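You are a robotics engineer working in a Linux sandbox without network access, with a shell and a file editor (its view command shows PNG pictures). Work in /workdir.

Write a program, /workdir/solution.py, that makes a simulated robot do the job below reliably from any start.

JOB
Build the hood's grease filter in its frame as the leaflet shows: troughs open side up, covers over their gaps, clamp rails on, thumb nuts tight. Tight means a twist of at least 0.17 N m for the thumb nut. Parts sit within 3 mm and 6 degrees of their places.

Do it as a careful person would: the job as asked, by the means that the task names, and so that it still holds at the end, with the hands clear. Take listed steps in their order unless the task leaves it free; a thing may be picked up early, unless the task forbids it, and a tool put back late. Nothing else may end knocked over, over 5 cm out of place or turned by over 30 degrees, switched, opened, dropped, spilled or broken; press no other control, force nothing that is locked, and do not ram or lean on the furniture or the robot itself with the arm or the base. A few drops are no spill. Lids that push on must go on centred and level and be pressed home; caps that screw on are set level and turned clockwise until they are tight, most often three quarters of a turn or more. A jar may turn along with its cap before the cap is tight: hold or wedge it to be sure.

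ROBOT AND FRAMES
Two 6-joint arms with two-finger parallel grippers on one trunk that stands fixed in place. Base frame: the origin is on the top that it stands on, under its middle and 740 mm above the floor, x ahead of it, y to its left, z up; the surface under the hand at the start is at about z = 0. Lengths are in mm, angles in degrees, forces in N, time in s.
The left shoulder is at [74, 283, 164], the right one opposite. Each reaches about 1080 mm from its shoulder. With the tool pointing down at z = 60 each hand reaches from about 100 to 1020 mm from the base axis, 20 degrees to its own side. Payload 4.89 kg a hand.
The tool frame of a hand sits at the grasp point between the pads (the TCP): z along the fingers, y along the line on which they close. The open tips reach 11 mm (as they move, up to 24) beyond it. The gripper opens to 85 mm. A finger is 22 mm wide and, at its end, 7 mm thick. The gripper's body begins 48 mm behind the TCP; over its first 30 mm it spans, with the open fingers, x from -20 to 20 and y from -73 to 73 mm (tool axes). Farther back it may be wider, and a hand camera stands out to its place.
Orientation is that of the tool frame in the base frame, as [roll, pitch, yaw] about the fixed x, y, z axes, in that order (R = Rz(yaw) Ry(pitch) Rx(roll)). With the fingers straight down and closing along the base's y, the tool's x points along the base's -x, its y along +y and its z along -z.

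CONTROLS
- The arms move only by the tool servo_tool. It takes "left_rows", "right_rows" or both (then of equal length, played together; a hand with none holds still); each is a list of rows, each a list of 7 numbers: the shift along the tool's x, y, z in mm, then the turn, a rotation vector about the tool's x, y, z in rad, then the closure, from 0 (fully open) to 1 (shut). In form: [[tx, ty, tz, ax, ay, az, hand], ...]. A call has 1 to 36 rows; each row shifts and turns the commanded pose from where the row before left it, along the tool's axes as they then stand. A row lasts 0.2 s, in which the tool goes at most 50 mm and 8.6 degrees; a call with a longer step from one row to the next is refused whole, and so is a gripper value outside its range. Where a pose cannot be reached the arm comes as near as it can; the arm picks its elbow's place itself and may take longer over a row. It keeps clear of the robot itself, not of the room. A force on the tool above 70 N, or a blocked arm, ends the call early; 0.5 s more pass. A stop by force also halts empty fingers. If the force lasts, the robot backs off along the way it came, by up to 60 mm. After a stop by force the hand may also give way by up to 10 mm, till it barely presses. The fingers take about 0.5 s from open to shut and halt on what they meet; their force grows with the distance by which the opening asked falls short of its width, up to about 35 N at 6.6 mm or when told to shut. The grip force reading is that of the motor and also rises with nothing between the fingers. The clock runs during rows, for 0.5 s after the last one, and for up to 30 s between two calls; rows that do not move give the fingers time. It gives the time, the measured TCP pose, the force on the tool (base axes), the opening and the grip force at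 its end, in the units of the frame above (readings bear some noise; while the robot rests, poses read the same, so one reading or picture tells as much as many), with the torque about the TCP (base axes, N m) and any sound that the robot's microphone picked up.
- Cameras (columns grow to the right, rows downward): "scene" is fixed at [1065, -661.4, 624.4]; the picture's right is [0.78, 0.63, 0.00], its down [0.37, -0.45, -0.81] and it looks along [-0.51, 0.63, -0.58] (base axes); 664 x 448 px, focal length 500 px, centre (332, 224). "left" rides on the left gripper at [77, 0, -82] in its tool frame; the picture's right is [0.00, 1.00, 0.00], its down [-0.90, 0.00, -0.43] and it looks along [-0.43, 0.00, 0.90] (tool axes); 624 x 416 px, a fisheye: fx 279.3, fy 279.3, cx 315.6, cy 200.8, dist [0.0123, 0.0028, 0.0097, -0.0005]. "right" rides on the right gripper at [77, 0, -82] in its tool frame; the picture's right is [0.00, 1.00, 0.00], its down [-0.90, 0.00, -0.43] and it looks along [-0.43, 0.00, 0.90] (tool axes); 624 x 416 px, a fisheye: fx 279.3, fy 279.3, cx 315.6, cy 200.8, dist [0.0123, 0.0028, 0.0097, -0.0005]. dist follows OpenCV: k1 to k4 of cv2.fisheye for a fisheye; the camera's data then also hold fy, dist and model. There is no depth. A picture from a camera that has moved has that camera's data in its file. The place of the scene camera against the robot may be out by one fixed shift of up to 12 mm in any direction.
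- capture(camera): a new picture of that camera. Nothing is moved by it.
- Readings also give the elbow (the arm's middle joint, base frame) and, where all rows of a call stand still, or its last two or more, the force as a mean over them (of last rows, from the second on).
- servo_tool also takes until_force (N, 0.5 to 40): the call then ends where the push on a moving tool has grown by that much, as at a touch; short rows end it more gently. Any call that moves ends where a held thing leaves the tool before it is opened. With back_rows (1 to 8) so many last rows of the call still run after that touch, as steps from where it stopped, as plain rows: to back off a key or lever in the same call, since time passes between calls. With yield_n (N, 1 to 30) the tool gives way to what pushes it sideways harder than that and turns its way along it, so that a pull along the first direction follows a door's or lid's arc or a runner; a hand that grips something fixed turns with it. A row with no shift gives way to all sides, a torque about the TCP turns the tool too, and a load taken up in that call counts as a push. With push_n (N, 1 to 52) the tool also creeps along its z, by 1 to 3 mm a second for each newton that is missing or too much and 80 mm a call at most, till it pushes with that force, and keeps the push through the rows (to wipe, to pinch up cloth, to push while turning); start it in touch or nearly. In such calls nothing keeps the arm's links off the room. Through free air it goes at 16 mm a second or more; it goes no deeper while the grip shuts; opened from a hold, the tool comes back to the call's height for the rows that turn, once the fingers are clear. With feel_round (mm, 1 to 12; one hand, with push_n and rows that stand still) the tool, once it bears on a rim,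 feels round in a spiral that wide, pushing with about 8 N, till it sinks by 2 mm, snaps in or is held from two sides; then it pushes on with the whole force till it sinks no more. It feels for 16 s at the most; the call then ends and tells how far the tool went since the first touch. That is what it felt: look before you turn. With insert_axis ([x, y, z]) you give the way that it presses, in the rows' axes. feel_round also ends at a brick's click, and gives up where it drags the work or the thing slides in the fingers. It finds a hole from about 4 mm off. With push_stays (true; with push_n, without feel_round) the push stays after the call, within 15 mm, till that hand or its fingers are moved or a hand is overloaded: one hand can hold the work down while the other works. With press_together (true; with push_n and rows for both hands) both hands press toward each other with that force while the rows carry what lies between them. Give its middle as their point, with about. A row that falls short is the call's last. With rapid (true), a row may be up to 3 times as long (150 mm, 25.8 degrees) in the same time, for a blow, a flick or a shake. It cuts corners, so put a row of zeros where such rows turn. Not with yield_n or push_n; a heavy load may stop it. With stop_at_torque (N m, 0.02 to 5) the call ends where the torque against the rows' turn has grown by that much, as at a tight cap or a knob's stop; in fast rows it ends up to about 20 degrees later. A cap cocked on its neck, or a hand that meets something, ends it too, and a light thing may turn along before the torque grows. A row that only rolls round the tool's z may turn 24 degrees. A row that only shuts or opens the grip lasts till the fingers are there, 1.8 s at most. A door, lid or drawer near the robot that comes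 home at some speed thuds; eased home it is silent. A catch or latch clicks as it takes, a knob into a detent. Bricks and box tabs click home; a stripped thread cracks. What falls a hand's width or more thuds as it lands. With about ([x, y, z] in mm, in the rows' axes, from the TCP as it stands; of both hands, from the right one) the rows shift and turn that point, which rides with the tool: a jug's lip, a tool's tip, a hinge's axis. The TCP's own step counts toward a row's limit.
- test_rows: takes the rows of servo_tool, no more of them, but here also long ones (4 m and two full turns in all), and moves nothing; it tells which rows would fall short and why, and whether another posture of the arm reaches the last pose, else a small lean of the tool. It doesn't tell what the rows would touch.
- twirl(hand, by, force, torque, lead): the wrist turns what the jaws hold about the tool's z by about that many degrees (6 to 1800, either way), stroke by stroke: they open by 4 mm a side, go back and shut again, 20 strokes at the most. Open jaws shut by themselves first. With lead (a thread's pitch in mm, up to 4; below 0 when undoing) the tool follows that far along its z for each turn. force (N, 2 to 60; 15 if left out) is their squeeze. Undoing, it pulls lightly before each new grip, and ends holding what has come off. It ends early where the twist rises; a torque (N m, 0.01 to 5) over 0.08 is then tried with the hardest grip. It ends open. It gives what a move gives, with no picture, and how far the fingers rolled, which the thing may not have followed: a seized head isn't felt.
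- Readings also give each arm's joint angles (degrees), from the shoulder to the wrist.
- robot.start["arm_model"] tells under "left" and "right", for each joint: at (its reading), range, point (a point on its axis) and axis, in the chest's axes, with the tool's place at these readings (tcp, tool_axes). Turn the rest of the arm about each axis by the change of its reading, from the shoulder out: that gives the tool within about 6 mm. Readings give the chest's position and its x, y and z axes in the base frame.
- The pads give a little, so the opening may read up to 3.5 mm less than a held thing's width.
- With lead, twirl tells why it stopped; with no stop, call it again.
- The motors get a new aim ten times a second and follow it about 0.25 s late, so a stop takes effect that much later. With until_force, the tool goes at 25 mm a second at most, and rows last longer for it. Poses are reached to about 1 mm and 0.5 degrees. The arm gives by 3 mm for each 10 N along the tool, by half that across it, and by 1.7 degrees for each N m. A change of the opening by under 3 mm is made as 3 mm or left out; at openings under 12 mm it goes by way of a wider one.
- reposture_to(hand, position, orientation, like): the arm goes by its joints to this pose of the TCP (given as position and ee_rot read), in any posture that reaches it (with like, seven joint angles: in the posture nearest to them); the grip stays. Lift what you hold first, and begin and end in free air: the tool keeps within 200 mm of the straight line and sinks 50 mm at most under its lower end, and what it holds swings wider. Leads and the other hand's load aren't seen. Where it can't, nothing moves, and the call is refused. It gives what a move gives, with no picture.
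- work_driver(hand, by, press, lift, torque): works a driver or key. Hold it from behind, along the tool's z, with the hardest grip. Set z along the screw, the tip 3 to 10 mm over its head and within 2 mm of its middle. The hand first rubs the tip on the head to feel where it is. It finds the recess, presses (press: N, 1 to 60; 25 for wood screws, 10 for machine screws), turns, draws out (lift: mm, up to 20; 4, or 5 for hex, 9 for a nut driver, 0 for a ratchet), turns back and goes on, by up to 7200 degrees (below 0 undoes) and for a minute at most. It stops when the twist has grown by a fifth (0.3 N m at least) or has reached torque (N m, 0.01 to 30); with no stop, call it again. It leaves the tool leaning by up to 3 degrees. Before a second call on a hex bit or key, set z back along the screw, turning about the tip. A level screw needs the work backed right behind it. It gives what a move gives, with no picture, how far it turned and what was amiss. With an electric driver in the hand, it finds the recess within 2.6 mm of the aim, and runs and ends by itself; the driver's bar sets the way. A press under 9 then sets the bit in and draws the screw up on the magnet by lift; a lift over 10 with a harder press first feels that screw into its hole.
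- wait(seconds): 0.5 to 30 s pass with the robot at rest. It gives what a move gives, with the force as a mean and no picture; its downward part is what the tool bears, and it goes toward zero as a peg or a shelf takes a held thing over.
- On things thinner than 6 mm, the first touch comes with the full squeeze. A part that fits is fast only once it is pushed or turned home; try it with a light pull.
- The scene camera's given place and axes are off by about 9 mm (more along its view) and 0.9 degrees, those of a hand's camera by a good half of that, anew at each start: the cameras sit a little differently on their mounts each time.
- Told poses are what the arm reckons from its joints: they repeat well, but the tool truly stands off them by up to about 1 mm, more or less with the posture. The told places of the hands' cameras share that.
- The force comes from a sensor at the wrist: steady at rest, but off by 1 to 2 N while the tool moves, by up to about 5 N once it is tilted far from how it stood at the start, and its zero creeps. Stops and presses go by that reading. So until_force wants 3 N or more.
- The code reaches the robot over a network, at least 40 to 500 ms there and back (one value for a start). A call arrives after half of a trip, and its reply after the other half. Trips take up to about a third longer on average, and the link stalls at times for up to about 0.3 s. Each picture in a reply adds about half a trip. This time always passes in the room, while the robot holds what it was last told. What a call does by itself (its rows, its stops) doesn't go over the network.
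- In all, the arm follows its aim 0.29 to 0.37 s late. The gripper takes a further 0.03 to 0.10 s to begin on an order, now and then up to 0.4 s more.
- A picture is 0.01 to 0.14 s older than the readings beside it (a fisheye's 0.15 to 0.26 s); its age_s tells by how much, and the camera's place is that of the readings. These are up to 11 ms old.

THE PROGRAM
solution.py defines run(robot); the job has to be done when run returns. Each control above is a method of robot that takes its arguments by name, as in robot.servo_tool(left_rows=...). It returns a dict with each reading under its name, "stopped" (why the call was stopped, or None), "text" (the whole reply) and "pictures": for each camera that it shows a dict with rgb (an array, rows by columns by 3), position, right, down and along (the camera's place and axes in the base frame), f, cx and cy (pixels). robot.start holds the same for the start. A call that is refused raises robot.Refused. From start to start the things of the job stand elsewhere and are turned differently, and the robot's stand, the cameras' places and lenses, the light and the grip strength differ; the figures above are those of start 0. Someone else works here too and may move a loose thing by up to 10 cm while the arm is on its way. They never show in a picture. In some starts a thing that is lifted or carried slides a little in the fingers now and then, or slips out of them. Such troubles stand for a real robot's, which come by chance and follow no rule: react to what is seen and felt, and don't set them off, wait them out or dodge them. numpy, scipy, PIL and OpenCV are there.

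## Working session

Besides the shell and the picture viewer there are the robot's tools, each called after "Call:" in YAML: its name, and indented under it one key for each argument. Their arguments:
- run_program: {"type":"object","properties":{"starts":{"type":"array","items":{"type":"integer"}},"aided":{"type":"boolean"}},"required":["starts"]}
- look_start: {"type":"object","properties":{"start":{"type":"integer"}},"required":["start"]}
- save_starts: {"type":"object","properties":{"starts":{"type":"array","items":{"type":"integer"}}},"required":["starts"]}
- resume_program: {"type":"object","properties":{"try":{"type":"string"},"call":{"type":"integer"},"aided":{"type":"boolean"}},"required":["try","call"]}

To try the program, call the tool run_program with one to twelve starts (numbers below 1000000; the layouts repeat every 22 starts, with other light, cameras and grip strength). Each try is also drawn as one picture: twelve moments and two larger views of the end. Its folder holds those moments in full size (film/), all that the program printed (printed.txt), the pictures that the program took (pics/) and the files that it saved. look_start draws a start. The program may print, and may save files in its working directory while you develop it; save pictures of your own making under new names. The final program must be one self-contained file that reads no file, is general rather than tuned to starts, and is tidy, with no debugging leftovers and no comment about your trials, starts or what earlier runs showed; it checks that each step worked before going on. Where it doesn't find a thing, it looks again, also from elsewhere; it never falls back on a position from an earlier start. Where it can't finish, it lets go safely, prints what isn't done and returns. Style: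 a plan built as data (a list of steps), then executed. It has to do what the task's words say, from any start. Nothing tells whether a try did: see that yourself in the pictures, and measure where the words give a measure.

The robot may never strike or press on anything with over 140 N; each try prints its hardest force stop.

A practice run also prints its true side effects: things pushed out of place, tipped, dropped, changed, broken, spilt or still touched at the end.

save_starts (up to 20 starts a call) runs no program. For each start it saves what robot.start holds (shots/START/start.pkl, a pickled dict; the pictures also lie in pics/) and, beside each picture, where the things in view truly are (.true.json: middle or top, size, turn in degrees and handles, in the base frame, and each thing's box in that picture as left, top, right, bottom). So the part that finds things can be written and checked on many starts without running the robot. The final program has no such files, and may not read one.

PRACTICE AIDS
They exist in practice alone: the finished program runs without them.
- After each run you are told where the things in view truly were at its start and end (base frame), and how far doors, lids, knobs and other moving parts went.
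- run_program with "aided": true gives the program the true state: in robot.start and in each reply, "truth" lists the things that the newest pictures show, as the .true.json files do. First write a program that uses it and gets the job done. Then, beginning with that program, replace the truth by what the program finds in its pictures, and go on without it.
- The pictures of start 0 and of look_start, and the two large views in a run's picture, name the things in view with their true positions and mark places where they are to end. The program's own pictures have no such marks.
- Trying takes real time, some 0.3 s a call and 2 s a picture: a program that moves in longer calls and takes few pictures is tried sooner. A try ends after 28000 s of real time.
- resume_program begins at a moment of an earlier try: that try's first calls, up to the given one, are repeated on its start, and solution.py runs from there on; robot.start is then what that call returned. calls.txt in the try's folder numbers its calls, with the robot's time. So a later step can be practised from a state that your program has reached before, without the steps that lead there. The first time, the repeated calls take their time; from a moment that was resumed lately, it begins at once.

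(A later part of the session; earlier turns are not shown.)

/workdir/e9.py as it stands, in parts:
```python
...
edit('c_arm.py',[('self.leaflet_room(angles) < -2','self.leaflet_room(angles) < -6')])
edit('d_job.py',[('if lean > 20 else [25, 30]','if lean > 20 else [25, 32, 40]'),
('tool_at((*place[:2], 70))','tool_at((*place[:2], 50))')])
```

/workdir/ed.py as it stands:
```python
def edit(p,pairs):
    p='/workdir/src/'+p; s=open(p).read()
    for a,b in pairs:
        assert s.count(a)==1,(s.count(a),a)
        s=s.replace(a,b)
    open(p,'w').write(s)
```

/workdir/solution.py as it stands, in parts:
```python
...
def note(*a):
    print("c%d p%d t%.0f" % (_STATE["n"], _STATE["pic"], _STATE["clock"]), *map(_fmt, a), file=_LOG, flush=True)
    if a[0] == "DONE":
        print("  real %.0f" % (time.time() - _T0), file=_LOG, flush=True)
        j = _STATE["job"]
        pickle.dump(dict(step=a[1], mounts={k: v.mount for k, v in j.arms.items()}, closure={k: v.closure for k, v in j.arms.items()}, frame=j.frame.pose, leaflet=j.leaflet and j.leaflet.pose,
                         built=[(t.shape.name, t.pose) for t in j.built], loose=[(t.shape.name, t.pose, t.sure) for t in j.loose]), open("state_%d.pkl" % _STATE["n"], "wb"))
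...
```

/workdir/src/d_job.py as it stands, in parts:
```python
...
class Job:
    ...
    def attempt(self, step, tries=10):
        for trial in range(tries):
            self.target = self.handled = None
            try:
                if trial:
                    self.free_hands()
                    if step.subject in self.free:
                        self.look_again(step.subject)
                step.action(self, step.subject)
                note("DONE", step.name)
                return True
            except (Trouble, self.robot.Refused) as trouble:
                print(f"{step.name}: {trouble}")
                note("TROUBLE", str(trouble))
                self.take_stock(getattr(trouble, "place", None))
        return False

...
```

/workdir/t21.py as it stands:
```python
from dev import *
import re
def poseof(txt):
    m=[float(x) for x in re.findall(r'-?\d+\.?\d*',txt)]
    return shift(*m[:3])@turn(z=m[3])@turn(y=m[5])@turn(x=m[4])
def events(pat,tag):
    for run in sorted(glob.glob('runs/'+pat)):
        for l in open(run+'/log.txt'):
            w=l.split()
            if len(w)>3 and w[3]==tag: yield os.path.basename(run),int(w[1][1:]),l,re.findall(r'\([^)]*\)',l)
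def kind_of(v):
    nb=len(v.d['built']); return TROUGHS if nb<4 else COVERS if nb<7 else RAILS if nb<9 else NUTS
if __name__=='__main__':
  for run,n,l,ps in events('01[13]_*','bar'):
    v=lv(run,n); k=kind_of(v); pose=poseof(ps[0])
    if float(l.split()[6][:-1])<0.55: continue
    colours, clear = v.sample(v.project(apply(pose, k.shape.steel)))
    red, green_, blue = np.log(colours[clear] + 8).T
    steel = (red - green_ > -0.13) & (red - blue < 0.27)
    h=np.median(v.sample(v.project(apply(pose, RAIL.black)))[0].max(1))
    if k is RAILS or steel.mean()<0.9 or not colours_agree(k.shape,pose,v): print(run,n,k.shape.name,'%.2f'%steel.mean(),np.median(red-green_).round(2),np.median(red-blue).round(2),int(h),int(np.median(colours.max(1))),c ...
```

```bash
cd /workdir && grep -l CRASH runs/01[5-9]*/log.txt runs/02*/log.txt; grep -n "note(" src/[a-z]_*.py | cut -c1-140; python3 - <<'E'
from ed import edit
edit('d_job.py',[
("""            except (Trouble, self.robot.Refused) as trouble:
                print(f"{step.name}: {trouble}")
""","""            except (Trouble, self.robot.Refused, ValueError) as trouble:  # ValueError: a fit without a solution
                print(f"{step.name}: {trouble}")
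"""),
])
E
cat > mkfinal.sh <<'E'
#!/bin/bash
cd /workdir; cat src/[a-z]_*.py | grep -v '^ *note(' > solution.py; python3 -m py_compile solution.py && wc -l solution.py && md5sum solution.py
E
chmod +x mkfinal.sh; ./mkfinal.sh; cat chk.py; python3 chk.py; grep -n "note\b\|truth\|open(\|pickle\|import " solution.py; python3 -m pyflakes solution.py 2>&1 | head
```

```text
src/d_job.py:129:        note("survey", self.frame.pose, arm.mount)
src/d_job.py:136:            note("leaflet", pose)
src/d_job.py:147:        note("frame", fit, inv(self.frame.pose) @ fit.pose)
src/d_job.py:197:        note("scan", *kept)
src/d_job.py:266:        note("pre", fit, inv(thing.pose) @ fit.pose)
src/d_job.py:279:        note("grip", short, arm.width)
src/d_job.py:308:        note("held", best, inv(held) @ best.pose)
src/d_job.py:343:            note("set", above, arm.reading("wrist_force"), arm.reading("wrist_torque"))
src/d_job.py:378:            note("bar", fit, fit.pose, inv(self.frame.pose) @ fit.pose)
src/d_job.py:382:                note("down", down, inv(self.frame.pose @ seat) @ down.pose)
src/d_job.py:444:        note("stud", fit, inv(pose) @ fit.pose)
src/d_job.py:471:        note("nut", wheel, off, fit, fit and fit.pose)
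src/d_job.py:560:            note("stroke", turned, stopped, arm.reading("wrist_force"), arm.reading("wrist_torque"), arm.width)
src/d_job.py:564:                note("step", turned, arm.twist - unloaded)
src/d_job.py:609:        note("final nut", off)
src/d_job.py:647:                note("DONE", step.name)
src/d_job.py:651:                note("TROUBLE", str(trouble))
1636 solution.py
4d1eeefa04a8c30d249c093b5f22950a  solution.py
import ast,builtins,sys,re
src=open('solution.py').read(); t=ast.parse(src)
defined=set(dir(builtins)); used={}
for n in ast.walk(t):
    if isinstance(n,(ast.FunctionDef,ast.ClassDef)): defined.add(n.name)
    elif isinstance(n,ast.arg): defined.add(n.arg)
    elif isinstance(n,ast.Name):
        if isinstance(n.ctx,ast.Store): defined.add(n.id)
        else: used[n.id]=n.lineno
    elif isinstance(n,ast.alias): defined.add(n.asname or n.name)
    elif isinstance(n,ast.ExceptHandler) and n.name: defined.add(n.name)
print('undefined',{k:v for k,v in used.items() if k not in defined})
attrs={n.attr for n in ast.walk(t) if isinstance(n,ast.Attribute) and isinstance(n.value,ast.Name) and n.value.id in('self','arm','kind','view','job') and isinstance(n.ctx,ast.Load)}
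stored={n.attr for n in ast.walk(t) if isinstance(n,ast.Attribute) and isinstance(n.ctx,ast.Store)}
print('attrs',attrs-stored-defined)
print('unused',[n.name for n in ast.walk(t) if isinstance(n,ast.FunctionDef) and len(re.findall(r'\b'+n.name+r'\b',src))<2])
print('long',[i+1 for i,l in enumerate(src.split('\n')) if len(l)>125][:30])
undefined {}
attrs set()
unused ['run']
long []
6:import copy
7:from dataclasses import dataclass, replace
8:from functools import cached_property
10:import cv2
11:import numpy as np
12:from numpy.linalg import inv, norm
13:from scipy.optimize import least_squares
14:from scipy.spatial import ConvexHull
15:from scipy.spatial.transform import Rotation
python3.13: No module named pyflakes
```

Call:
run_program:
  starts: [3300,3303,3305,3306,3307,3308,3310,3312,3315,3316,3318,3319]
  aided: false

```text
start 3300: the program ran to its end; ended at 1130 s after 600 calls; force stops 0; side effects: none; picture: runs/027_start3300/film.png
truly, at the start (base frame, mm): filter frame middle [507.0, 16.0, 24.0], turned 95.0 degrees; baffle trough middle [571.0, -295.0, 17.0], turned 90.0 degrees; baffle trough middle [505.0, -295.0, 17.0], turned 90.0 degrees; baffle trough middle [439.0, -295.0, 17.0], turned 90.0 degrees; baffle trough middle [373.0, -295.0, 17.0], turned 90.0 degrees; baffle cover middle [503.0, 325.0, 17.0], turned 91.0 degrees; baffle cover middle [437.0, 324.0, 17.0], turned 91.0 degrees; baffle cover middle [371.0, 322.0, 17.0], turned 91.0 degrees; clamp rail middle [635.0, 329.0, 26.0], turned 91.0 degrees; clamp rail middle [569.0, 327.0, 26.0], turned 91.0 degrees; thumb nut middle [654.0, -439.0, 12.0], turned 9.0 degrees; thumb nut middle [584.0, -480.0, 8.0], turned -32.0 degrees; thumb nut middle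 [684.0, -52.0, 8.0], turned -95.0 degrees; thumb nut middle [624.0, -180.0, 16.0], turned -45.0 degrees; cover board middle [503.0, 325.0, 4.0], turned 91.0 degrees; trough board middle [505.0, -295.0, 4.0], turned 90.0 degrees
truly, at the end (base frame, mm): filter frame middle [506.0, 15.0, 24.0], turned 95.0 degrees; baffle trough middle [415.0, 8.0, 12.0], turned 95.0 degrees; baffle trough middle [476.0, 14.0, 12.0], turned 95.0 degrees; baffle trough middle [595.0, 23.0, 12.0], turned 95.0 degrees; baffle trough middle [535.0, 17.0, 12.0], turned 95.0 degrees; baffle cover middle [446.0, 9.0, 23.0], turned -85.0 degrees; baffle cover middle [566.0, 19.0, 23.0], turned 95.0 degrees; baffle cover middle [506.0, 15.0, 23.0], turned -85.0 degrees; clamp rail middle [497.0, 135.0, 50.0], turned 5.0 degrees; clamp rail middle [515.0, -105.0, 50.0], turned -175.0 degrees; thumb nut middle [401.0, 128.0, 43.0], turned 99.0 degrees; thumb nut middle [590.0, 144.0, 43.0], turned 54.0 degrees; thumb nut middle [421.0, -114.0, 43.0], turned 101.0 degrees; thumb nut middle [611.0, -97.0, 43.0], turned 108.0 degrees

start 3303: the program ran to its end; ended at 1025 s after 562 calls; force stops 0; side effects: none; picture: runs/027_start3303/film.png
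truly, at the start (base frame, mm): filter frame middle [450.0, -4.0, 24.0], turned 175.0 degrees; baffle trough middle [571.0, -295.0, 17.0], turned 90.0 degrees; baffle trough middle [505.0, -295.0, 17.0], turned 90.0 degrees; baffle trough middle [439.0, -295.0, 17.0], turned 90.0 degrees; baffle trough middle [373.0, -295.0, 17.0], turned 90.0 degrees; baffle cover middle [503.0, 308.0, 17.0], turned 91.0 degrees; baffle cover middle [437.0, 306.0, 17.0], turned 91.0 degrees; baffle cover middle [372.0, 283.0, 17.0], turned 92.0 degrees; clamp rail middle [646.0, 353.0, 26.0], turned -98.0 degrees; clamp rail middle [569.0, 310.0, 26.0], turned 91.0 degrees; thumb nut middle [534.0, -474.0, 8.0], turned -44.0 degrees; thumb nut middle [658.0, -313.0, 16.0], turned -130.0 degrees; thumb nut middle [614.0, -454.0, 8.0], turned -98.0 degrees; thumb nut middle [669.0, -179.0, 16.0], turned -92.0 degrees; trough board middle [505.0, -295.0, 4.0], turned 90.0 degrees; cover board middle [503.0, 308.0, 4.0], turned 91.0 degrees
truly, at the end (base frame, mm): filter frame middle [449.0, -5.0, 24.0], turned 175.0 degrees; baffle trough middle [442.0, -94.0, 12.0], turned 175.0 degrees; baffle trough middle [452.0, 25.0, 12.0], turned 175.0 degrees; baffle trough middle [447.0, -34.0, 12.0], turned 175.0 degrees; baffle trough middle [457.0, 85.0, 12.0], turned 175.0 degrees; baffle cover middle [444.0, -64.0, 23.0], turned 175.0 degrees; baffle cover middle [449.0, -5.0, 23.0], turned 175.0 degrees; baffle cover middle [454.0, 56.0, 23.0], turned -5.0 degrees; clamp rail middle [329.0, 6.0, 50.0], turned -94.0 degrees; clamp rail middle [569.0, -16.0, 50.0], turned 85.0 degrees; thumb nut middle [337.0, 101.0, 43.0], turned 175.0 degrees; thumb nut middle [320.0, -89.0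, 43.0], turned -83.0 degrees; thumb nut middle [578.0, 79.0, 43.0], turned 141.0 degrees; thumb nut middle [561.0, -110.0, 43.0], turned 127.0 degrees

start 3305: the program ran to its end; ended at 1029 s after 635 calls; force stops 0; side effects: none; picture: runs/027_start3305/film.png
truly, at the start (base frame, mm): filter frame middle [487.0, 105.0, 24.0], turned 91.0 degrees; baffle trough middle [571.0, -195.0, 17.0], turned 90.0 degrees; baffle trough middle [505.0, -195.0, 17.0], turned 90.0 degrees; baffle trough middle [439.0, -195.0, 17.0], turned 90.0 degrees; baffle trough middle [373.0, -195.0, 17.0], turned 90.0 degrees; baffle cover middle [505.0, 415.0, 17.0], turned 90.0 degrees; baffle cover middle [439.0, 415.0, 17.0], turned 90.0 degrees; baffle cover middle [366.0, 386.0, 17.0], turned 93.0 degrees; clamp rail middle [637.0, 415.0, 26.0], turned 90.0 degrees; clamp rail middle [571.0, 415.0, 26.0], turned 90.0 degrees; thumb nut middle [683.0, -290.0, 12.0], turned -91.0 degrees; thumb nut middle [685.0, -151.0, 8.0], turned 48.0 degrees; thumb nut middle [656.0, 72.0, 8.0], turned 158.0 degrees; thumb nut middle [419.0, -334.0, 8.0], turned 49.0 degrees; leaflet middle [183.0, 67.0, 133.0], turned 96.0 degrees; trough board middle [505.0, -195.0, 4.0], turned 90.0 degrees
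truly, at the end (base frame, mm): filter frame middle [486.0, 105.0, 24.0], turned 91.0 degrees; baffle trough middle [395.0, 103.0, 12.0], turned 91.0 degrees; baffle trough middle [576.0, 106.0, 12.0], turned 91.0 degrees; baffle trough middle [516.0, 105.0, 12.0], turned 90.0 degrees; baffle trough middle [456.0, 104.0, 12.0], turned 91.0 degrees; baffle cover middle [485.0, 105.0, 23.0], turned 91.0 degrees; baffle cover middle [546.0, 105.0, 23.0], turned 91.0 degrees; baffle cover middle [426.0, 104.0, 23.0], turned 91.0 degrees; clamp rail middle [489.0, -16.0, 50.0], turned 1.0 degrees; clamp rail middle [485.0, 225.0, 50.0], turned 1.0 degrees; thumb nut middle [389.0, 224.0, 43.0], turned 80.0 degrees; thumb nut middle [583.0, -15.0, 43.0], turned 34.0 degrees; thumb nut middle [393.0, -18.0, 43.0], turned 20.0 degrees; thumb nut middle [579.0, 227.0, 43.0], turned 132.0 degrees
cover 2: the cover does not go into its seat

start 3306: the program ran to its end; ended at 1085 s after 659 calls; force stops 0; side effects: none; picture: runs/027_start3306/film.png
truly, at the start (base frame, mm): filter frame middle [438.0, 18.0, 24.0], turned 0.0 degrees; baffle trough middle [567.0, -307.0, 17.0], turned 94.0 degrees; baffle trough middle [501.0, -312.0, 17.0], turned 94.0 degrees; baffle trough middle [435.0, -316.0, 17.0], turned 94.0 degrees; baffle trough middle [363.0, -420.0, 17.0], turned 85.0 degrees; baffle cover middle [505.0, 315.0, 17.0], turned 90.0 degrees; baffle cover middle [439.0, 315.0, 17.0], turned 90.0 degrees; baffle cover middle [373.0, 315.0, 17.0], turned 90.0 degrees; clamp rail middle [658.0, 272.0, 26.0], turned 74.0 degrees; clamp rail middle [571.0, 315.0, 26.0], turned 90.0 degrees; thumb nut middle [703.0, -318.0, 8.0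], turned 120.0 degrees; thumb nut middle [613.0, -203.0, 16.0], turned 63.0 degrees; thumb nut middle [625.0, -400.0, 16.0], turned -75.0 degrees; thumb nut middle [626.0, -140.0, 8.0], turned 4.0 degrees; trough board middle [501.0, -312.0, 4.0], turned 94.0 degrees; cover board middle [505.0, 315.0, 4.0], turned 90.0 degrees
truly, at the end (base frame, mm): filter frame middle [437.0, 16.0, 24.0], turned 0.0 degrees; baffle trough middle [437.0, -13.0, 12.0], turned 180.0 degrees; baffle trough middle [437.0, 107.0, 12.0], turned 180.0 degrees; baffle trough middle [437.0, -74.0, 12.0], turned 180.0 degrees; baffle trough middle [437.0, 46.0, 12.0], turned 180.0 degrees; baffle cover middle [436.0, 76.0, 23.0], turned 0.0 degrees; baffle cover middle [437.0, 16.0, 23.0], turned 180.0 degrees; baffle cover middle [437.0, -44.0, 23.0], turned 180.0 degrees; clamp rail middle [557.0, 17.0, 50.0], turned 90.0 degrees; clamp rail middle [316.0, 17.0, 50.0], turned 90.0 degrees; thumb nut middle [316.0, 111.0, 43.0], turned -69.0 degrees; thumb nut middle [316.0, -79.0, 43.0], turned -151.0 degrees; thumb nut middle [558.0, 111.0, 43.0], turned 40.0 degrees; thumb nut middle [558.0, -79.0, 43.0], turned 93.0 degrees
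trough 1: the trough is not where it was

start 3307: the program ran to its end; ended at 1096 s after 590 calls; force stops 0; side effects: none; picture: runs/027_start3307/film.png
truly, at the start (base frame, mm): filter frame middle [522.0, 12.0, 24.0], turned 93.0 degrees; baffle trough middle [572.0, -299.0, 17.0], turned 95.0 degrees; baffle trough middle [506.0, -304.0, 17.0], turned 95.0 degrees; baffle trough middle [440.0, -310.0, 17.0], turned 95.0 degrees; baffle trough middle [375.0, -315.0, 17.0], turned 95.0 degrees; baffle cover middle [507.0, 315.0, 17.0], turned 92.0 degrees; baffle cover middle [441.0, 313.0, 17.0], turned 92.0 degrees; baffle cover middle [375.0, 311.0, 17.0], turned 92.0 degrees; clamp rail middle [639.0, 319.0, 26.0], turned 92.0 degrees; clamp rail middle [573.0, 317.0, 26.0], turned 92.0 degrees; thumb nut middle [699.0, -57.0, 8.0], turned -9.0 degrees; thumb nut middle [671.0, -295.0, 16.0], turned 91.0 degrees; thumb nut middle [638.0, -222.0, 16.0], turned 161.0 degrees; thumb nut middle [674.0, -393.0, 16.0], turned -31.0 degrees; cover board middle [507.0, 315.0, 4.0], turned 92.0 degrees; trough board middle [506.0, -304.0, 4.0], turned 95.0 degrees
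truly, at the end (base frame, mm): filter frame middle [518.0, 9.0, 24.0], turned 93.0 degrees; baffle trough middle [429.0, 4.0, 12.0], turned 93.0 degrees; baffle trough middle [549.0, 11.0, 12.0], turned 93.0 degrees; baffle trough middle [608.0, 14.0, 12.0], turned 93.0 degrees; baffle trough middle [489.0, 7.0, 12.0], turned 93.0 degrees; baffle cover middle [459.0, 5.0, 23.0], turned -87.0 degrees; baffle cover middle [518.0, 9.0, 23.0], turned 93.0 degrees; baffle cover middle [578.0, 12.0, 23.0], turned 93.0 degrees; clamp rail middle [512.0, 130.0, 50.0], turned 3.0 degrees; clamp rail middle [524.0, -111.0, 50.0], turned -177.0 degrees; thumb nut middle [430.0, -117.0, 43.0], turned -139.0 degrees; thumb nut middle [417.0, 125.0, 43.0], turned -56.0 degrees; thumb nut middle [620.0, -106.0, 43.0], turned -55.0 degrees; thumb nut middle [606.0, 135.0, 43.0], turned -127.0 degrees

start 3308: the program ran to its end; ended at 1071 s after 557 calls; force stops 0; side effects: none; picture: runs/027_start3308/film.png
truly, at the start (base frame, mm): filter frame middle [466.0, 96.0, 24.0], turned 89.0 degrees; baffle trough middle [571.0, -195.0, 17.0], turned 90.0 degrees; baffle trough middle [505.0, -195.0, 17.0], turned 90.0 degrees; baffle trough middle [439.0, -195.0, 17.0], turned 90.0 degrees; baffle trough middle [373.0, -195.0, 17.0], turned 90.0 degrees; baffle cover middle [504.0, 426.0, 17.0], turned 99.0 degrees; baffle cover middle [439.0, 416.0, 17.0], turned 99.0 degrees; baffle cover middle [374.0, 405.0, 17.0], turned 99.0 degrees; clamp rail middle [634.0, 448.0, 26.0], turned 99.0 degrees; clamp rail middle [569.0, 437.0, 26.0], turned 99.0 degrees; thumb nut middle [645.0, 22.0, 8.0], turned 149.0 degrees; thumb nut middle [470.0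, -328.0, 11.0], turned -79.0 degrees; thumb nut middle [693.0, -255.0, 8.0], turned 10.0 degrees; thumb nut middle [682.0, 183.0, 8.0], turned -177.0 degrees; trough board middle [505.0, -195.0, 4.0], turned 90.0 degrees; leaflet middle [177.0, 117.0, 133.0], turned 89.0 degrees
truly, at the end (base frame, mm): filter frame middle [465.0, 96.0, 24.0], turned 89.0 degrees; baffle trough middle [375.0, 97.0, 12.0], turned 89.0 degrees; baffle trough middle [435.0, 96.0, 12.0], turned 89.0 degrees; baffle trough middle [556.0, 94.0, 12.0], turned 89.0 degrees; baffle trough middle [496.0, 95.0, 12.0], turned 89.0 degrees; baffle cover middle [405.0, 96.0, 23.0], turned -91.0 degrees; baffle cover middle [525.0, 94.0, 23.0], turned 89.0 degrees; baffle cover middle [465.0, 97.0, 23.0], turned 89.0 degrees; clamp rail middle [462.0, -25.0, 50.0], turned 179.0 degrees; clamp rail middle [468.0, 216.0, 50.0], turned -1.0 degrees; thumb nut middle [368.0, -24.0, 43.0], turned 152.0 degrees; thumb nut middle [372.0, 218.0, 43.0], turned 88.0 degrees; thumb nut middle [562.0, 215.0, 43.0], turned 33.0 degrees; thumb nut middle [558.0, -27.0, 43.0], turned -91.0 degrees

start 3310: the program ran to its end; ended at 1099 s after 671 calls; force stops 0; side effects: none; picture: runs/027_start3310/film.png
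truly, at the start (base frame, mm): filter frame middle [466.0, 16.0, 24.0], turned 93.0 degrees; baffle trough middle [571.0, -295.0, 17.0], turned 90.0 degrees; baffle trough middle [505.0, -295.0, 17.0], turned 90.0 degrees; baffle trough middle [439.0, -295.0, 17.0], turned 90.0 degrees; baffle trough middle [373.0, -295.0, 17.0], turned 90.0 degrees; baffle cover middle [505.0, 315.0, 17.0], turned 90.0 degrees; baffle cover middle [441.0, 364.0, 17.0], turned -93.0 degrees; baffle cover middle [373.0, 315.0, 17.0], turned 90.0 degrees; clamp rail middle [635.0, 402.0, 26.0], turned -89.0 degrees; clamp rail middle [571.0, 315.0, 26.0], turned 90.0 degrees; thumb nut middle [501.0, -495.0, 8.0], turned 89.0 degrees; thumb nut middle [583.0, -460.0, 8.0], turned -56.0 degrees; thumb nut middle [534.0, -161.0, 10.0], turned -65.0 degrees; thumb nut middle [648.0, -123.0, 8.0], turned -65.0 degrees; cover board middle [505.0, 315.0, 4.0], turned 90.0 degrees; trough board middle [505.0, -295.0, 4.0], turned 90.0 degrees
truly, at the end (base frame, mm): filter frame middle [464.0, 14.0, 24.0], turned 93.0 degrees; baffle trough middle [373.0, 10.0, 12.0], turned 93.0 degrees; baffle trough middle [434.0, 13.0, 12.0], turned 92.0 degrees; baffle trough middle [554.0, 18.0, 12.0], turned 92.0 degrees; baffle trough middle [494.0, 15.0, 12.0], turned 93.0 degrees; baffle cover middle [465.0, 15.0, 23.0], turned -87.0 degrees; baffle cover middle [405.0, 11.0, 23.0], turned 93.0 degrees; baffle cover middle [523.0, 17.0, 23.0], turned 93.0 degrees; clamp rail middle [470.0, -106.0, 50.0], turned -178.0 degrees; clamp rail middle [459.0, 135.0, 50.0], turned 3.0 degrees; thumb nut middle [553.0, 140.0, 43.0], turned 178.0 degrees; thumb nut middle [363.0, 130.0, 43.0],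 turned 4.0 degrees; thumb nut middle [564.0, -102.0, 43.0], turned -98.0 degrees; thumb nut middle [375.0, -111.0, 43.0], turned -177.0 degrees
trough 1: the trough is not where it was
trough 4: the trough has left the right hand
thumb nut 2: the thumb nut has left the right hand

start 3312: the program ran to its end; ended at 1121 s after 629 calls; force stops 0; side effects: none; picture: runs/027_start3312/film.png
truly, at the start (base frame, mm): filter frame middle [502.0, 56.0, 24.0], turned 87.0 degrees; baffle trough middle [571.0, -245.0, 17.0], turned 90.0 degrees; baffle trough middle [505.0, -245.0, 17.0], turned 90.0 degrees; baffle trough middle [439.0, -245.0, 17.0], turned 90.0 degrees; baffle trough middle [352.0, -334.0, 17.0], turned -80.0 degrees; baffle cover middle [504.0, 363.0, 17.0], turned 88.0 degrees; baffle cover middle [438.0, 365.0, 17.0], turned 88.0 degrees; baffle cover middle [372.0, 368.0, 17.0], turned 88.0 degrees; clamp rail middle [635.0, 358.0, 26.0], turned 88.0 degrees; clamp rail middle [570.0, 360.0, 26.0], turned 88.0 degrees; thumb nut middle [651.0, -368.0, 16.0], turned -32.0 degrees; thumb nut middle [678.0, -262.0, 10.0], turned -144.0 degrees; thumb nut middle [687.0, -62.0, 8.0], turned 103.0 degrees; thumb nut middle [352.0, -179.0, 16.0], turned -30.0 degrees; trough board middle [505.0, -245.0, 4.0], turned 90.0 degrees; cover board middle [504.0, 363.0, 4.0], turned 88.0 degrees
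truly, at the end (base frame, mm): filter frame middle [500.0, 57.0, 24.0], turned 87.0 degrees; baffle trough middle [410.0, 60.0, 12.0], turned 87.0 degrees; baffle trough middle [471.0, 58.0, 12.0], turned 87.0 degrees; baffle trough middle [590.0, 53.0, 12.0], turned 87.0 degrees; baffle trough middle [530.0, 55.0, 12.0], turned -93.0 degrees; baffle cover middle [441.0, 59.0, 23.0], turned -93.0 degrees; baffle cover middle [560.0, 53.0, 23.0], turned 87.0 degrees; baffle cover middle [501.0, 56.0, 23.0], turned 87.0 degrees; clamp rail middle [495.0, -64.0, 50.0], turned 177.0 degrees; clamp rail middle [507.0, 178.0, 50.0], turned -3.0 degrees; thumb nut middle [411.0, 182.0, 43.0], turned -172.0 degrees; thumb nut middle [601.0, 173.0, 43.0], turned -16.0 degrees; thumb nut middle [589.0, -69.0, 43.0], turned -167.0 degrees; thumb nut middle [400.0, -59.0, 43.0], turned 39.0 degrees
trough 2: the trough has left the right hand
thumb nut 2: the thumb nut has left the right hand
thumb nut 3: the thumb nut has left the right hand

start 3315: the program ran to its end; ended at 1095 s after 619 calls; force stops 0; side effects: none; picture: runs/027_start3315/film.png
truly, at the start (base frame, mm): filter frame middle [472.0, 46.0, 24.0], turned -91.0 degrees; baffle trough middle [571.0, -245.0, 17.0], turned 90.0 degrees; baffle trough middle [505.0, -245.0, 17.0], turned 90.0 degrees; baffle trough middle [439.0, -245.0, 17.0], turned 90.0 degrees; baffle trough middle [373.0, -245.0, 17.0], turned 90.0 degrees; baffle cover middle [509.0, 366.0, 17.0], turned 91.0 degrees; baffle cover middle [443.0, 365.0, 17.0], turned 91.0 degrees; baffle cover middle [377.0, 364.0, 17.0], turned 91.0 degrees; clamp rail middle [693.0, 311.0, 22.0], turned -90.0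 degrees; clamp rail middle [575.0, 367.0, 26.0], turned 91.0 degrees; thumb nut middle [388.0, -389.0, 8.0], turned 106.0 degrees; thumb nut middle [643.0, -409.0, 8.0], turned -98.0 degrees; thumb nut middle [651.0, 8.0, 8.0], turned -7.0 degrees; thumb nut middle [564.0, -431.0, 8.0], turned -134.0 degrees; cover board middle [509.0, 366.0, 4.0], turned 91.0 degrees; trough board middle [505.0, -245.0, 4.0], turned 90.0 degrees
truly, at the end (base frame, mm): filter frame middle [471.0, 44.0, 24.0], turned -90.0 degrees; baffle trough middle [381.0, 45.0, 12.0], turned 89.0 degrees; baffle trough middle [501.0, 43.0, 12.0], turned 89.0 degrees; baffle trough middle [561.0, 43.0, 12.0], turned 90.0 degrees; baffle trough middle [440.0, 44.0, 12.0], turned 90.0 degrees; baffle cover middle [471.0, 43.0, 23.0], turned -91.0 degrees; baffle cover middle [531.0, 44.0, 23.0], turned 90.0 degrees; baffle cover middle [411.0, 44.0, 23.0], turned -91.0 degrees; clamp rail middle [470.0, -78.0, 50.0], turned 179.0 degrees; clamp rail middle [473.0, 165.0, 50.0], turned 0.0 degrees; thumb nut middle [375.0, -76.0, 43.0], turned -23.0 degrees; thumb nut middle [567.0, 164.0, 43.0], turned 103.0 degrees; thumb nut middle [565.0, -78.0, 43.0], turned -60.0 degrees; thumb nut middle [377.0, 166.0, 43.0], turned 83.0 degrees
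cover 1: the cover is not where it was
thumb nut 1: the thumb nut has left the right hand
thumb nut 1: the thumb nut has left the right hand

start 3316: the program ran to its end; ended at 1021 s after 581 calls; force stops 0; side effects: none; picture: runs/027_start3316/film.png
truly, at the start (base frame, mm): filter frame middle [465.0, 14.0, 24.0], turned 3.0 degrees; baffle trough middle [571.0, -295.0, 17.0], turned 90.0 degrees; baffle trough middle [505.0, -295.0, 17.0], turned 90.0 degrees; baffle trough middle [439.0, -295.0, 17.0], turned 90.0 degrees; baffle trough middle [373.0, -295.0, 17.0], turned 90.0 degrees; baffle cover middle [502.0, 324.0, 17.0], turned 89.0 degrees; baffle cover middle [436.0, 325.0, 17.0], turned 89.0 degrees; baffle cover middle [370.0, 326.0, 17.0], turned 89.0 degrees; clamp rail middle [635.0, 373.0, 26.0], turned -85.0 degrees; clamp rail middle [568.0, 323.0, 26.0], turned 89.0 degrees; thumb nut middle [615.0, -428.0, 8.0], turned -122.0 degrees; thumb nut middle [668.0, -298.0, 16.0], turned 75.0 degrees; thumb nut middle [645.0, -350.0, 16.0], turned 20.0 degrees; thumb nut middle [651.0, 49.0, 8.0], turned -24.0 degrees; trough board middle [505.0, -295.0, 4.0], turned 90.0 degrees; cover board middle [502.0, 324.0, 4.0], turned 89.0 degrees
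truly, at the end (base frame, mm): filter frame middle [464.0, 14.0, 24.0], turned 3.0 degrees; baffle trough middle [460.0, 104.0, 12.0], turned -177.0 degrees; baffle trough middle [464.0, 44.0, 12.0], turned -178.0 degrees; baffle trough middle [466.0, -16.0, 12.0], turned -177.0 degrees; baffle trough middle [469.0, -76.0, 12.0], turned 3.0 degrees; baffle cover middle [462.0, 74.0, 23.0], turned 3.0 degrees; baffle cover middle [465.0, 13.0, 23.0], turned -177.0 degrees; baffle cover middle [467.0, -47.0, 23.0], turned -177.0 degrees; clamp rail middle [344.0, 9.0, 50.0], turned -87.0 degrees; clamp rail middle [584.0, 20.0, 50.0], turned 93.0 degrees; thumb nut middle [581.0, 115.0, 43.0], turned 122.0 degrees; thumb nut middle [590.0, -75.0, 43.0], turned 106.0 degrees; thumb nut middle [339.0, 103.0, 43.0], turned 74.0 degrees; thumb nut middle [348.0, -87.0, 43.0], turned 67.0 degrees

start 3318: the program ran to its end; ended at 1022 s after 595 calls; force stops 0; side effects: none; picture: runs/027_start3318/film.png
truly, at the start (base frame, mm): filter frame middle [456.0, 18.0, 24.0], turned 94.0 degrees; baffle trough middle [568.0, -288.0, 17.0], turned 88.0 degrees; baffle trough middle [502.0, -286.0, 17.0], turned 88.0 degrees; baffle trough middle [436.0, -283.0, 17.0], turned 88.0 degrees; baffle trough middle [472.0, -428.0, 14.0], turned 4.0 degrees; baffle cover middle [504.0, 327.0, 17.0], turned 91.0 degrees; baffle cover middle [438.0, 326.0, 17.0], turned 91.0 degrees; baffle cover middle [372.0, 324.0, 17.0], turned 91.0 degrees; clamp rail middle [635.0, 330.0, 26.0], turned 91.0 degrees; clamp rail middle [570.0, 328.0, 26.0], turned 91.0 degrees; thumb nut middle [675.0, -107.0, 8.0], turned -116.0 degrees; thumb nut middle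 [497.0, -163.0, 16.0], turned -99.0 degrees; thumb nut middle [625.0, -463.0, 8.0], turned -95.0 degrees; thumb nut middle [643.0, -23.0, 8.0], turned 155.0 degrees; trough board middle [502.0, -286.0, 4.0], turned 88.0 degrees; cover board middle [504.0, 327.0, 4.0], turned 91.0 degrees
truly, at the end (base frame, mm): filter frame middle [455.0, 17.0, 24.0], turned 94.0 degrees; baffle trough middle [424.0, 15.0, 12.0], turned 94.0 degrees; baffle trough middle [485.0, 19.0, 12.0], turned 94.0 degrees; baffle trough middle [545.0, 24.0, 12.0], turned -86.0 degrees; baffle trough middle [365.0, 12.0, 12.0], turned 94.0 degrees; baffle cover middle [396.0, 13.0, 23.0], turned -86.0 degrees; baffle cover middle [455.0, 18.0, 23.0], turned -86.0 degrees; baffle cover middle [515.0, 21.0, 23.0], turned -86.0 degrees; clamp rail middle [465.0, -102.0, 50.0], turned 4.0 degrees; clamp rail middle [446.0, 138.0, 50.0], turned 4.0 degrees; thumb nut middle [558.0, -97.0, 43.0], turned 35.0 degrees; thumb nut middle [352.0, 131.0, 43.0], turned 150.0 degrees; thumb nut middle [541.0, 144.0, 43.0], turned 144.0 degrees; thumb nut middle [369.0, -110.0, 43.0], turned 35.0 degrees

start 3319: the program ran to its end; ended at 1068 s after 635 calls; force stops 0; side effects: none; picture: runs/027_start3319/film.png
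truly, at the start (base frame, mm): filter frame middle [449.0, 7.0, 24.0], turned 85.0 degrees; baffle trough middle [571.0, -295.0, 17.0], turned 90.0 degrees; baffle trough middle [509.0, -328.0, 17.0], turned 87.0 degrees; baffle trough middle [439.0, -295.0, 17.0], turned 90.0 degrees; baffle trough middle [373.0, -295.0, 17.0], turned 90.0 degrees; baffle cover middle [505.0, 315.0, 17.0], turned 90.0 degrees; baffle cover middle [439.0, 315.0, 17.0], turned 90.0 degrees; baffle cover middle [373.0, 315.0, 17.0], turned 90.0 degrees; clamp rail middle [637.0, 315.0, 26.0], turned 90.0 degrees; clamp rail middle [571.0, 315.0, 26.0], turned 90.0 degrees; thumb nut middle [681.0, -389.0, 10.0], turned 100.0 degrees; thumb nut middle [644.0, -82.0, 8.0], turned 76.0 degrees; thumb nut middle [629.0, -333.0, 16.0], turned 35.0 degrees; thumb nut middle [653.0, -452.0, 8.0], turned -24.0 degrees; cover board middle [505.0, 315.0, 4.0], turned 90.0 degrees; trough board middle [505.0, -295.0, 4.0], turned 90.0 degrees
truly, at the end (base frame, mm): filter frame middle [449.0, 8.0, 24.0], turned 85.0 degrees; baffle trough middle [359.0, 15.0, 12.0], turned 85.0 degrees; baffle trough middle [478.0, 5.0, 12.0], turned 85.0 degrees; baffle trough middle [538.0, 0.0, 12.0], turned 85.0 degrees; baffle trough middle [418.0, 10.0, 12.0], turned 85.0 degrees; baffle cover middle [389.0, 13.0, 23.0], turned -94.0 degrees; baffle cover middle [448.0, 8.0, 23.0], turned -95.0 degrees; baffle cover middle [508.0, 3.0, 23.0], turned -95.0 degrees; clamp rail middle [439.0, -112.0, 50.0], turned -5.0 degrees; clamp rail middle [458.0, 128.0, 50.0], turned -5.0 degrees; thumb nut middle [364.0, 136.0, 43.0], turned -133.0 degrees; thumb nut middle [533.0, -121.0, 43.0], turned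 -53.0 degrees; thumb nut middle [344.0, -105.0, 43.0], turned 33.0 degrees; thumb nut middle [553.0, 120.0, 43.0], turned 177.0 degrees
thumb nut 2: the thumb nut has left the right hand
```

```bash
cd /workdir; md5sum solution.py runs/027_start3300/solution.py; ls runs/027_start3300 runs/027_start3300/film; ls runs/027_start3300/pics | head -8; ls runs/027_start3300/pics | wc -l; cat t52.py
cat > t64.py <<'E'
import numpy as np
D={
3300:"506 15 95|415 8 95;476 14 95;595 23 95;535 17 95|446 9 -85;566 19 95;506 15 -85|497 135 5;515 -105 -175|401 128;590 144;421 -114;611 -97",
3303:"449 -5 175|442 -94 175;452 25 175;447 -34 175;457 85 175|444 -64 175;449 -5 175;454 56 -5|329 6 -94;569 -16 85|337 101;320 -89;578 79;561 -110",
3305:"486 105 91|395 103 91;576 106 91;516 105 90;456 104 91|485 105 91;546 105 91;426 104 91|489 -16 1;485 225 1|389 224;583 -15;393 -18;579 227",
3306:"437 16 0|437 -13 180;437 107 180;437 -74 180;437 46 180|436 76 0;437 16 180;437 -44 180|557 17 90;316 17 90|316 111;316 -79;558 111;558 -79",
3307:"518 9 93|429 4 93;549 11 93;608 14 93;489 7 93|459 5 -87;518 9 93;578 12 93|512 130 3;524 -111 -177|430 -117;417 125;620 -106;606 135",
3308:"465 96 89|375 97 89;435 96 89;556 94 89;496 95 89|405 96 -91;525 94 89;465 97 89|462 -25 179;468 216 -1|368 -24;372 218;562 215;558 -27",
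3310:"464 14 93|373 10 93;434 13 92;554 18 92;494 15 93|465 15 -87;405 11 93;523 17 93|470 -106 -178;459 135 3|553 140;363 130;564 -102;375 -111",
3312:"500 57 87|410 60 87;471 58 87;590 53 87;530 55 -93|441 59 -93;560 53 87;501 56 87|495 -64 177;507 178 -3|411 182;601 173;589 -69;400 -59",
3315:"471 44 -90|381 45 89;501 43 89;561 43 90;440 44 90|471 43 -91;531 44 90;411 44 -91|470 -78 179;473 165 0|375 -76;567 164;565 -78;377 166",
3316:"464 14 3|460 104 -177;464 44 -178;466 -16 -177;469 -76 3|462 74 3;465 13 -177;467 -47 -177|344 9 -87;584 20 93|581 115;590 -75;339 103;348 -87",
3318:"455 17 94|424 15 94;485 19 94;545 24 -86;365 12 94|396 13 -86;455 18 -86;515 21 -86|465 -102 4;446 138 4|558 -97;352 131;541 144;369 -110",
3319:"449 8 85|359 15 85;478 5 85;538 0 85;418 10 85|389 13 -94;448 8 -95;508 3 -95|439 -112 -5;458 128 -5|364 136;533 -121;344 -105;553 120"}
S=[[(0,y) for y in(-90,-30,30,90)],[(0,y) for y in(-60,0,60)],[(121,0),(-121,0)],[(x,y) for x in(121,-121) for y in(95,-95)]]
for s,t in D.items():
    f,*gs=t.split('|'); x,y,a=map(float,f.split()); c,si=np.cos(np.radians(a)),np.sin(np.radians(a)); out=[];ang=0
    for k,(g,seats) in enumerate(zip(gs,S)):
        used=set();m=0
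        for p in g.split(';'):
            p=list(map(float,p.split())); d=np.array([c*(p[0]-x)+si*(p[1]-y),-si*(p[0]-x)+c*(p[1]-y)])
            e=np.linalg.norm(np.array(seats)-d,axis=1); used.add(e.argmin()); m=max(m,e.min())
            if k<3: ang=max(ang,abs((p[2]-a-90*(k==2)+90)%180-90))
        out.append('%.1f%s'%(m,'' if len(used)==len(seats) else ' MISSING'))
    print(s,'worst mm trough/cover/rail/nut',out,'deg',ang)
E
python3 t64.py
```

```text
4d1eeefa04a8c30d249c093b5f22950a  solution.py
4d1eeefa04a8c30d249c093b5f22950a  runs/027_start3300/solution.py
runs/027_start3300:
calls.txt
film
film.png
pics
printed.txt
solution.py

runs/027_start3300/film:
00_0s.png
01_52s.png
02_92s.png
03_135s.png
04_195s.png
05_272s.png
06_382s.png
07_534s.png
08_738s.png
09_865s.png
10_1011s.png
11_1130s.png
000_left.json
000_left.png
000_right.json
000_right.png
000_scene.json
000_scene.png
003_left.json
003_left.png
212
from t21 import *
for run in sorted(glob.glob('runs/021_*')):
    last=None; first=None; s=''
    for f in sorted(glob.glob(run+'/v*.pkl')):
        d=pickle.load(open(f,'rb'))
        for t in d['truth'] or []:
            if t['name']=='leaflet':
                c=np.r_[t['centre'],t['yaw']]
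                if first is None: first=c
                if last is not None and norm(c-last)>3: s+=' [v%s nb%d: %s]'%(f[-7:-4],len(d['built']),(c-first).round().astype(int).tolist())
                last=c
    print(run[5:],'L%d'%(int(run.split('start')[1])%22),first,s)
3300 worst mm trough/cover/rail/nut ['1.6', '1.3', '1.6', '0.9'] deg 0
3303 worst mm trough/cover/rail/nut ['1.1', '1.2', '0.7', '0.9'] deg 1.0
3305 worst mm trough/cover/rail/nut ['1.1', '1.0', '1.5', '0.7'] deg 1.0
3306 worst mm trough/cover/rail/nut ['1.0', '1.0', '1.4', '0.0'] deg 0
3307 worst mm trough/cover/rail/nut ['1.1', '1.3', '0.9', '1.2'] deg 0
3308 worst mm trough/cover/rail/nut ['1.1', '1.0', '1.3', '0.7'] deg 0
3310 worst mm trough/cover/rail/nut ['1.3', '1.4', '1.3', '1.2'] deg 1.0
3312 worst mm trough/cover/rail/nut ['1.7', '1.5', '1.3', '1.2'] deg 0
3315 worst mm trough/cover/rail/nut ['1.0', '1.0', '2.0', '1.4'] deg 1.0
3316 worst mm trough/cover/rail/nut ['1.6', '1.4', '1.6', '1.2'] deg 1.0
3318 worst mm trough/cover/rail/nut ['1.3', '1.0', '2.3', '0.5'] deg 0
3319 worst mm trough/cover/rail/nut ['1.3', '1.0', '1.6', '1.2'] deg 1.0
```

```bash
cd /workdir && cat > t65.py <<'E'
import cv2,glob,numpy as np
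for part,runs in enumerate((sorted(glob.glob('runs/027_*'))[:6],sorted(glob.glob('runs/027_*'))[6:])):
    rows=[]
    for r in runs:
        fs=sorted(glob.glob(r+'/film/*')); a,b=cv2.imread(fs[0]),cv2.imread(fs[-1])
        ims=[cv2.resize(i[20:380,90:610],(416,288),interpolation=cv2.INTER_AREA) for i in (a,b)]
        cv2.putText(ims[0],r[-4:],(4,18),0,0.6,(0,0,255),2); rows.append(np.hstack(ims))
    cv2.imwrite('view/end%d.png'%part,np.vstack([np.hstack(rows[i:i+2]) for i in (0,2,4)]))
E
python3 t65.py
```

```text
(no output)
```

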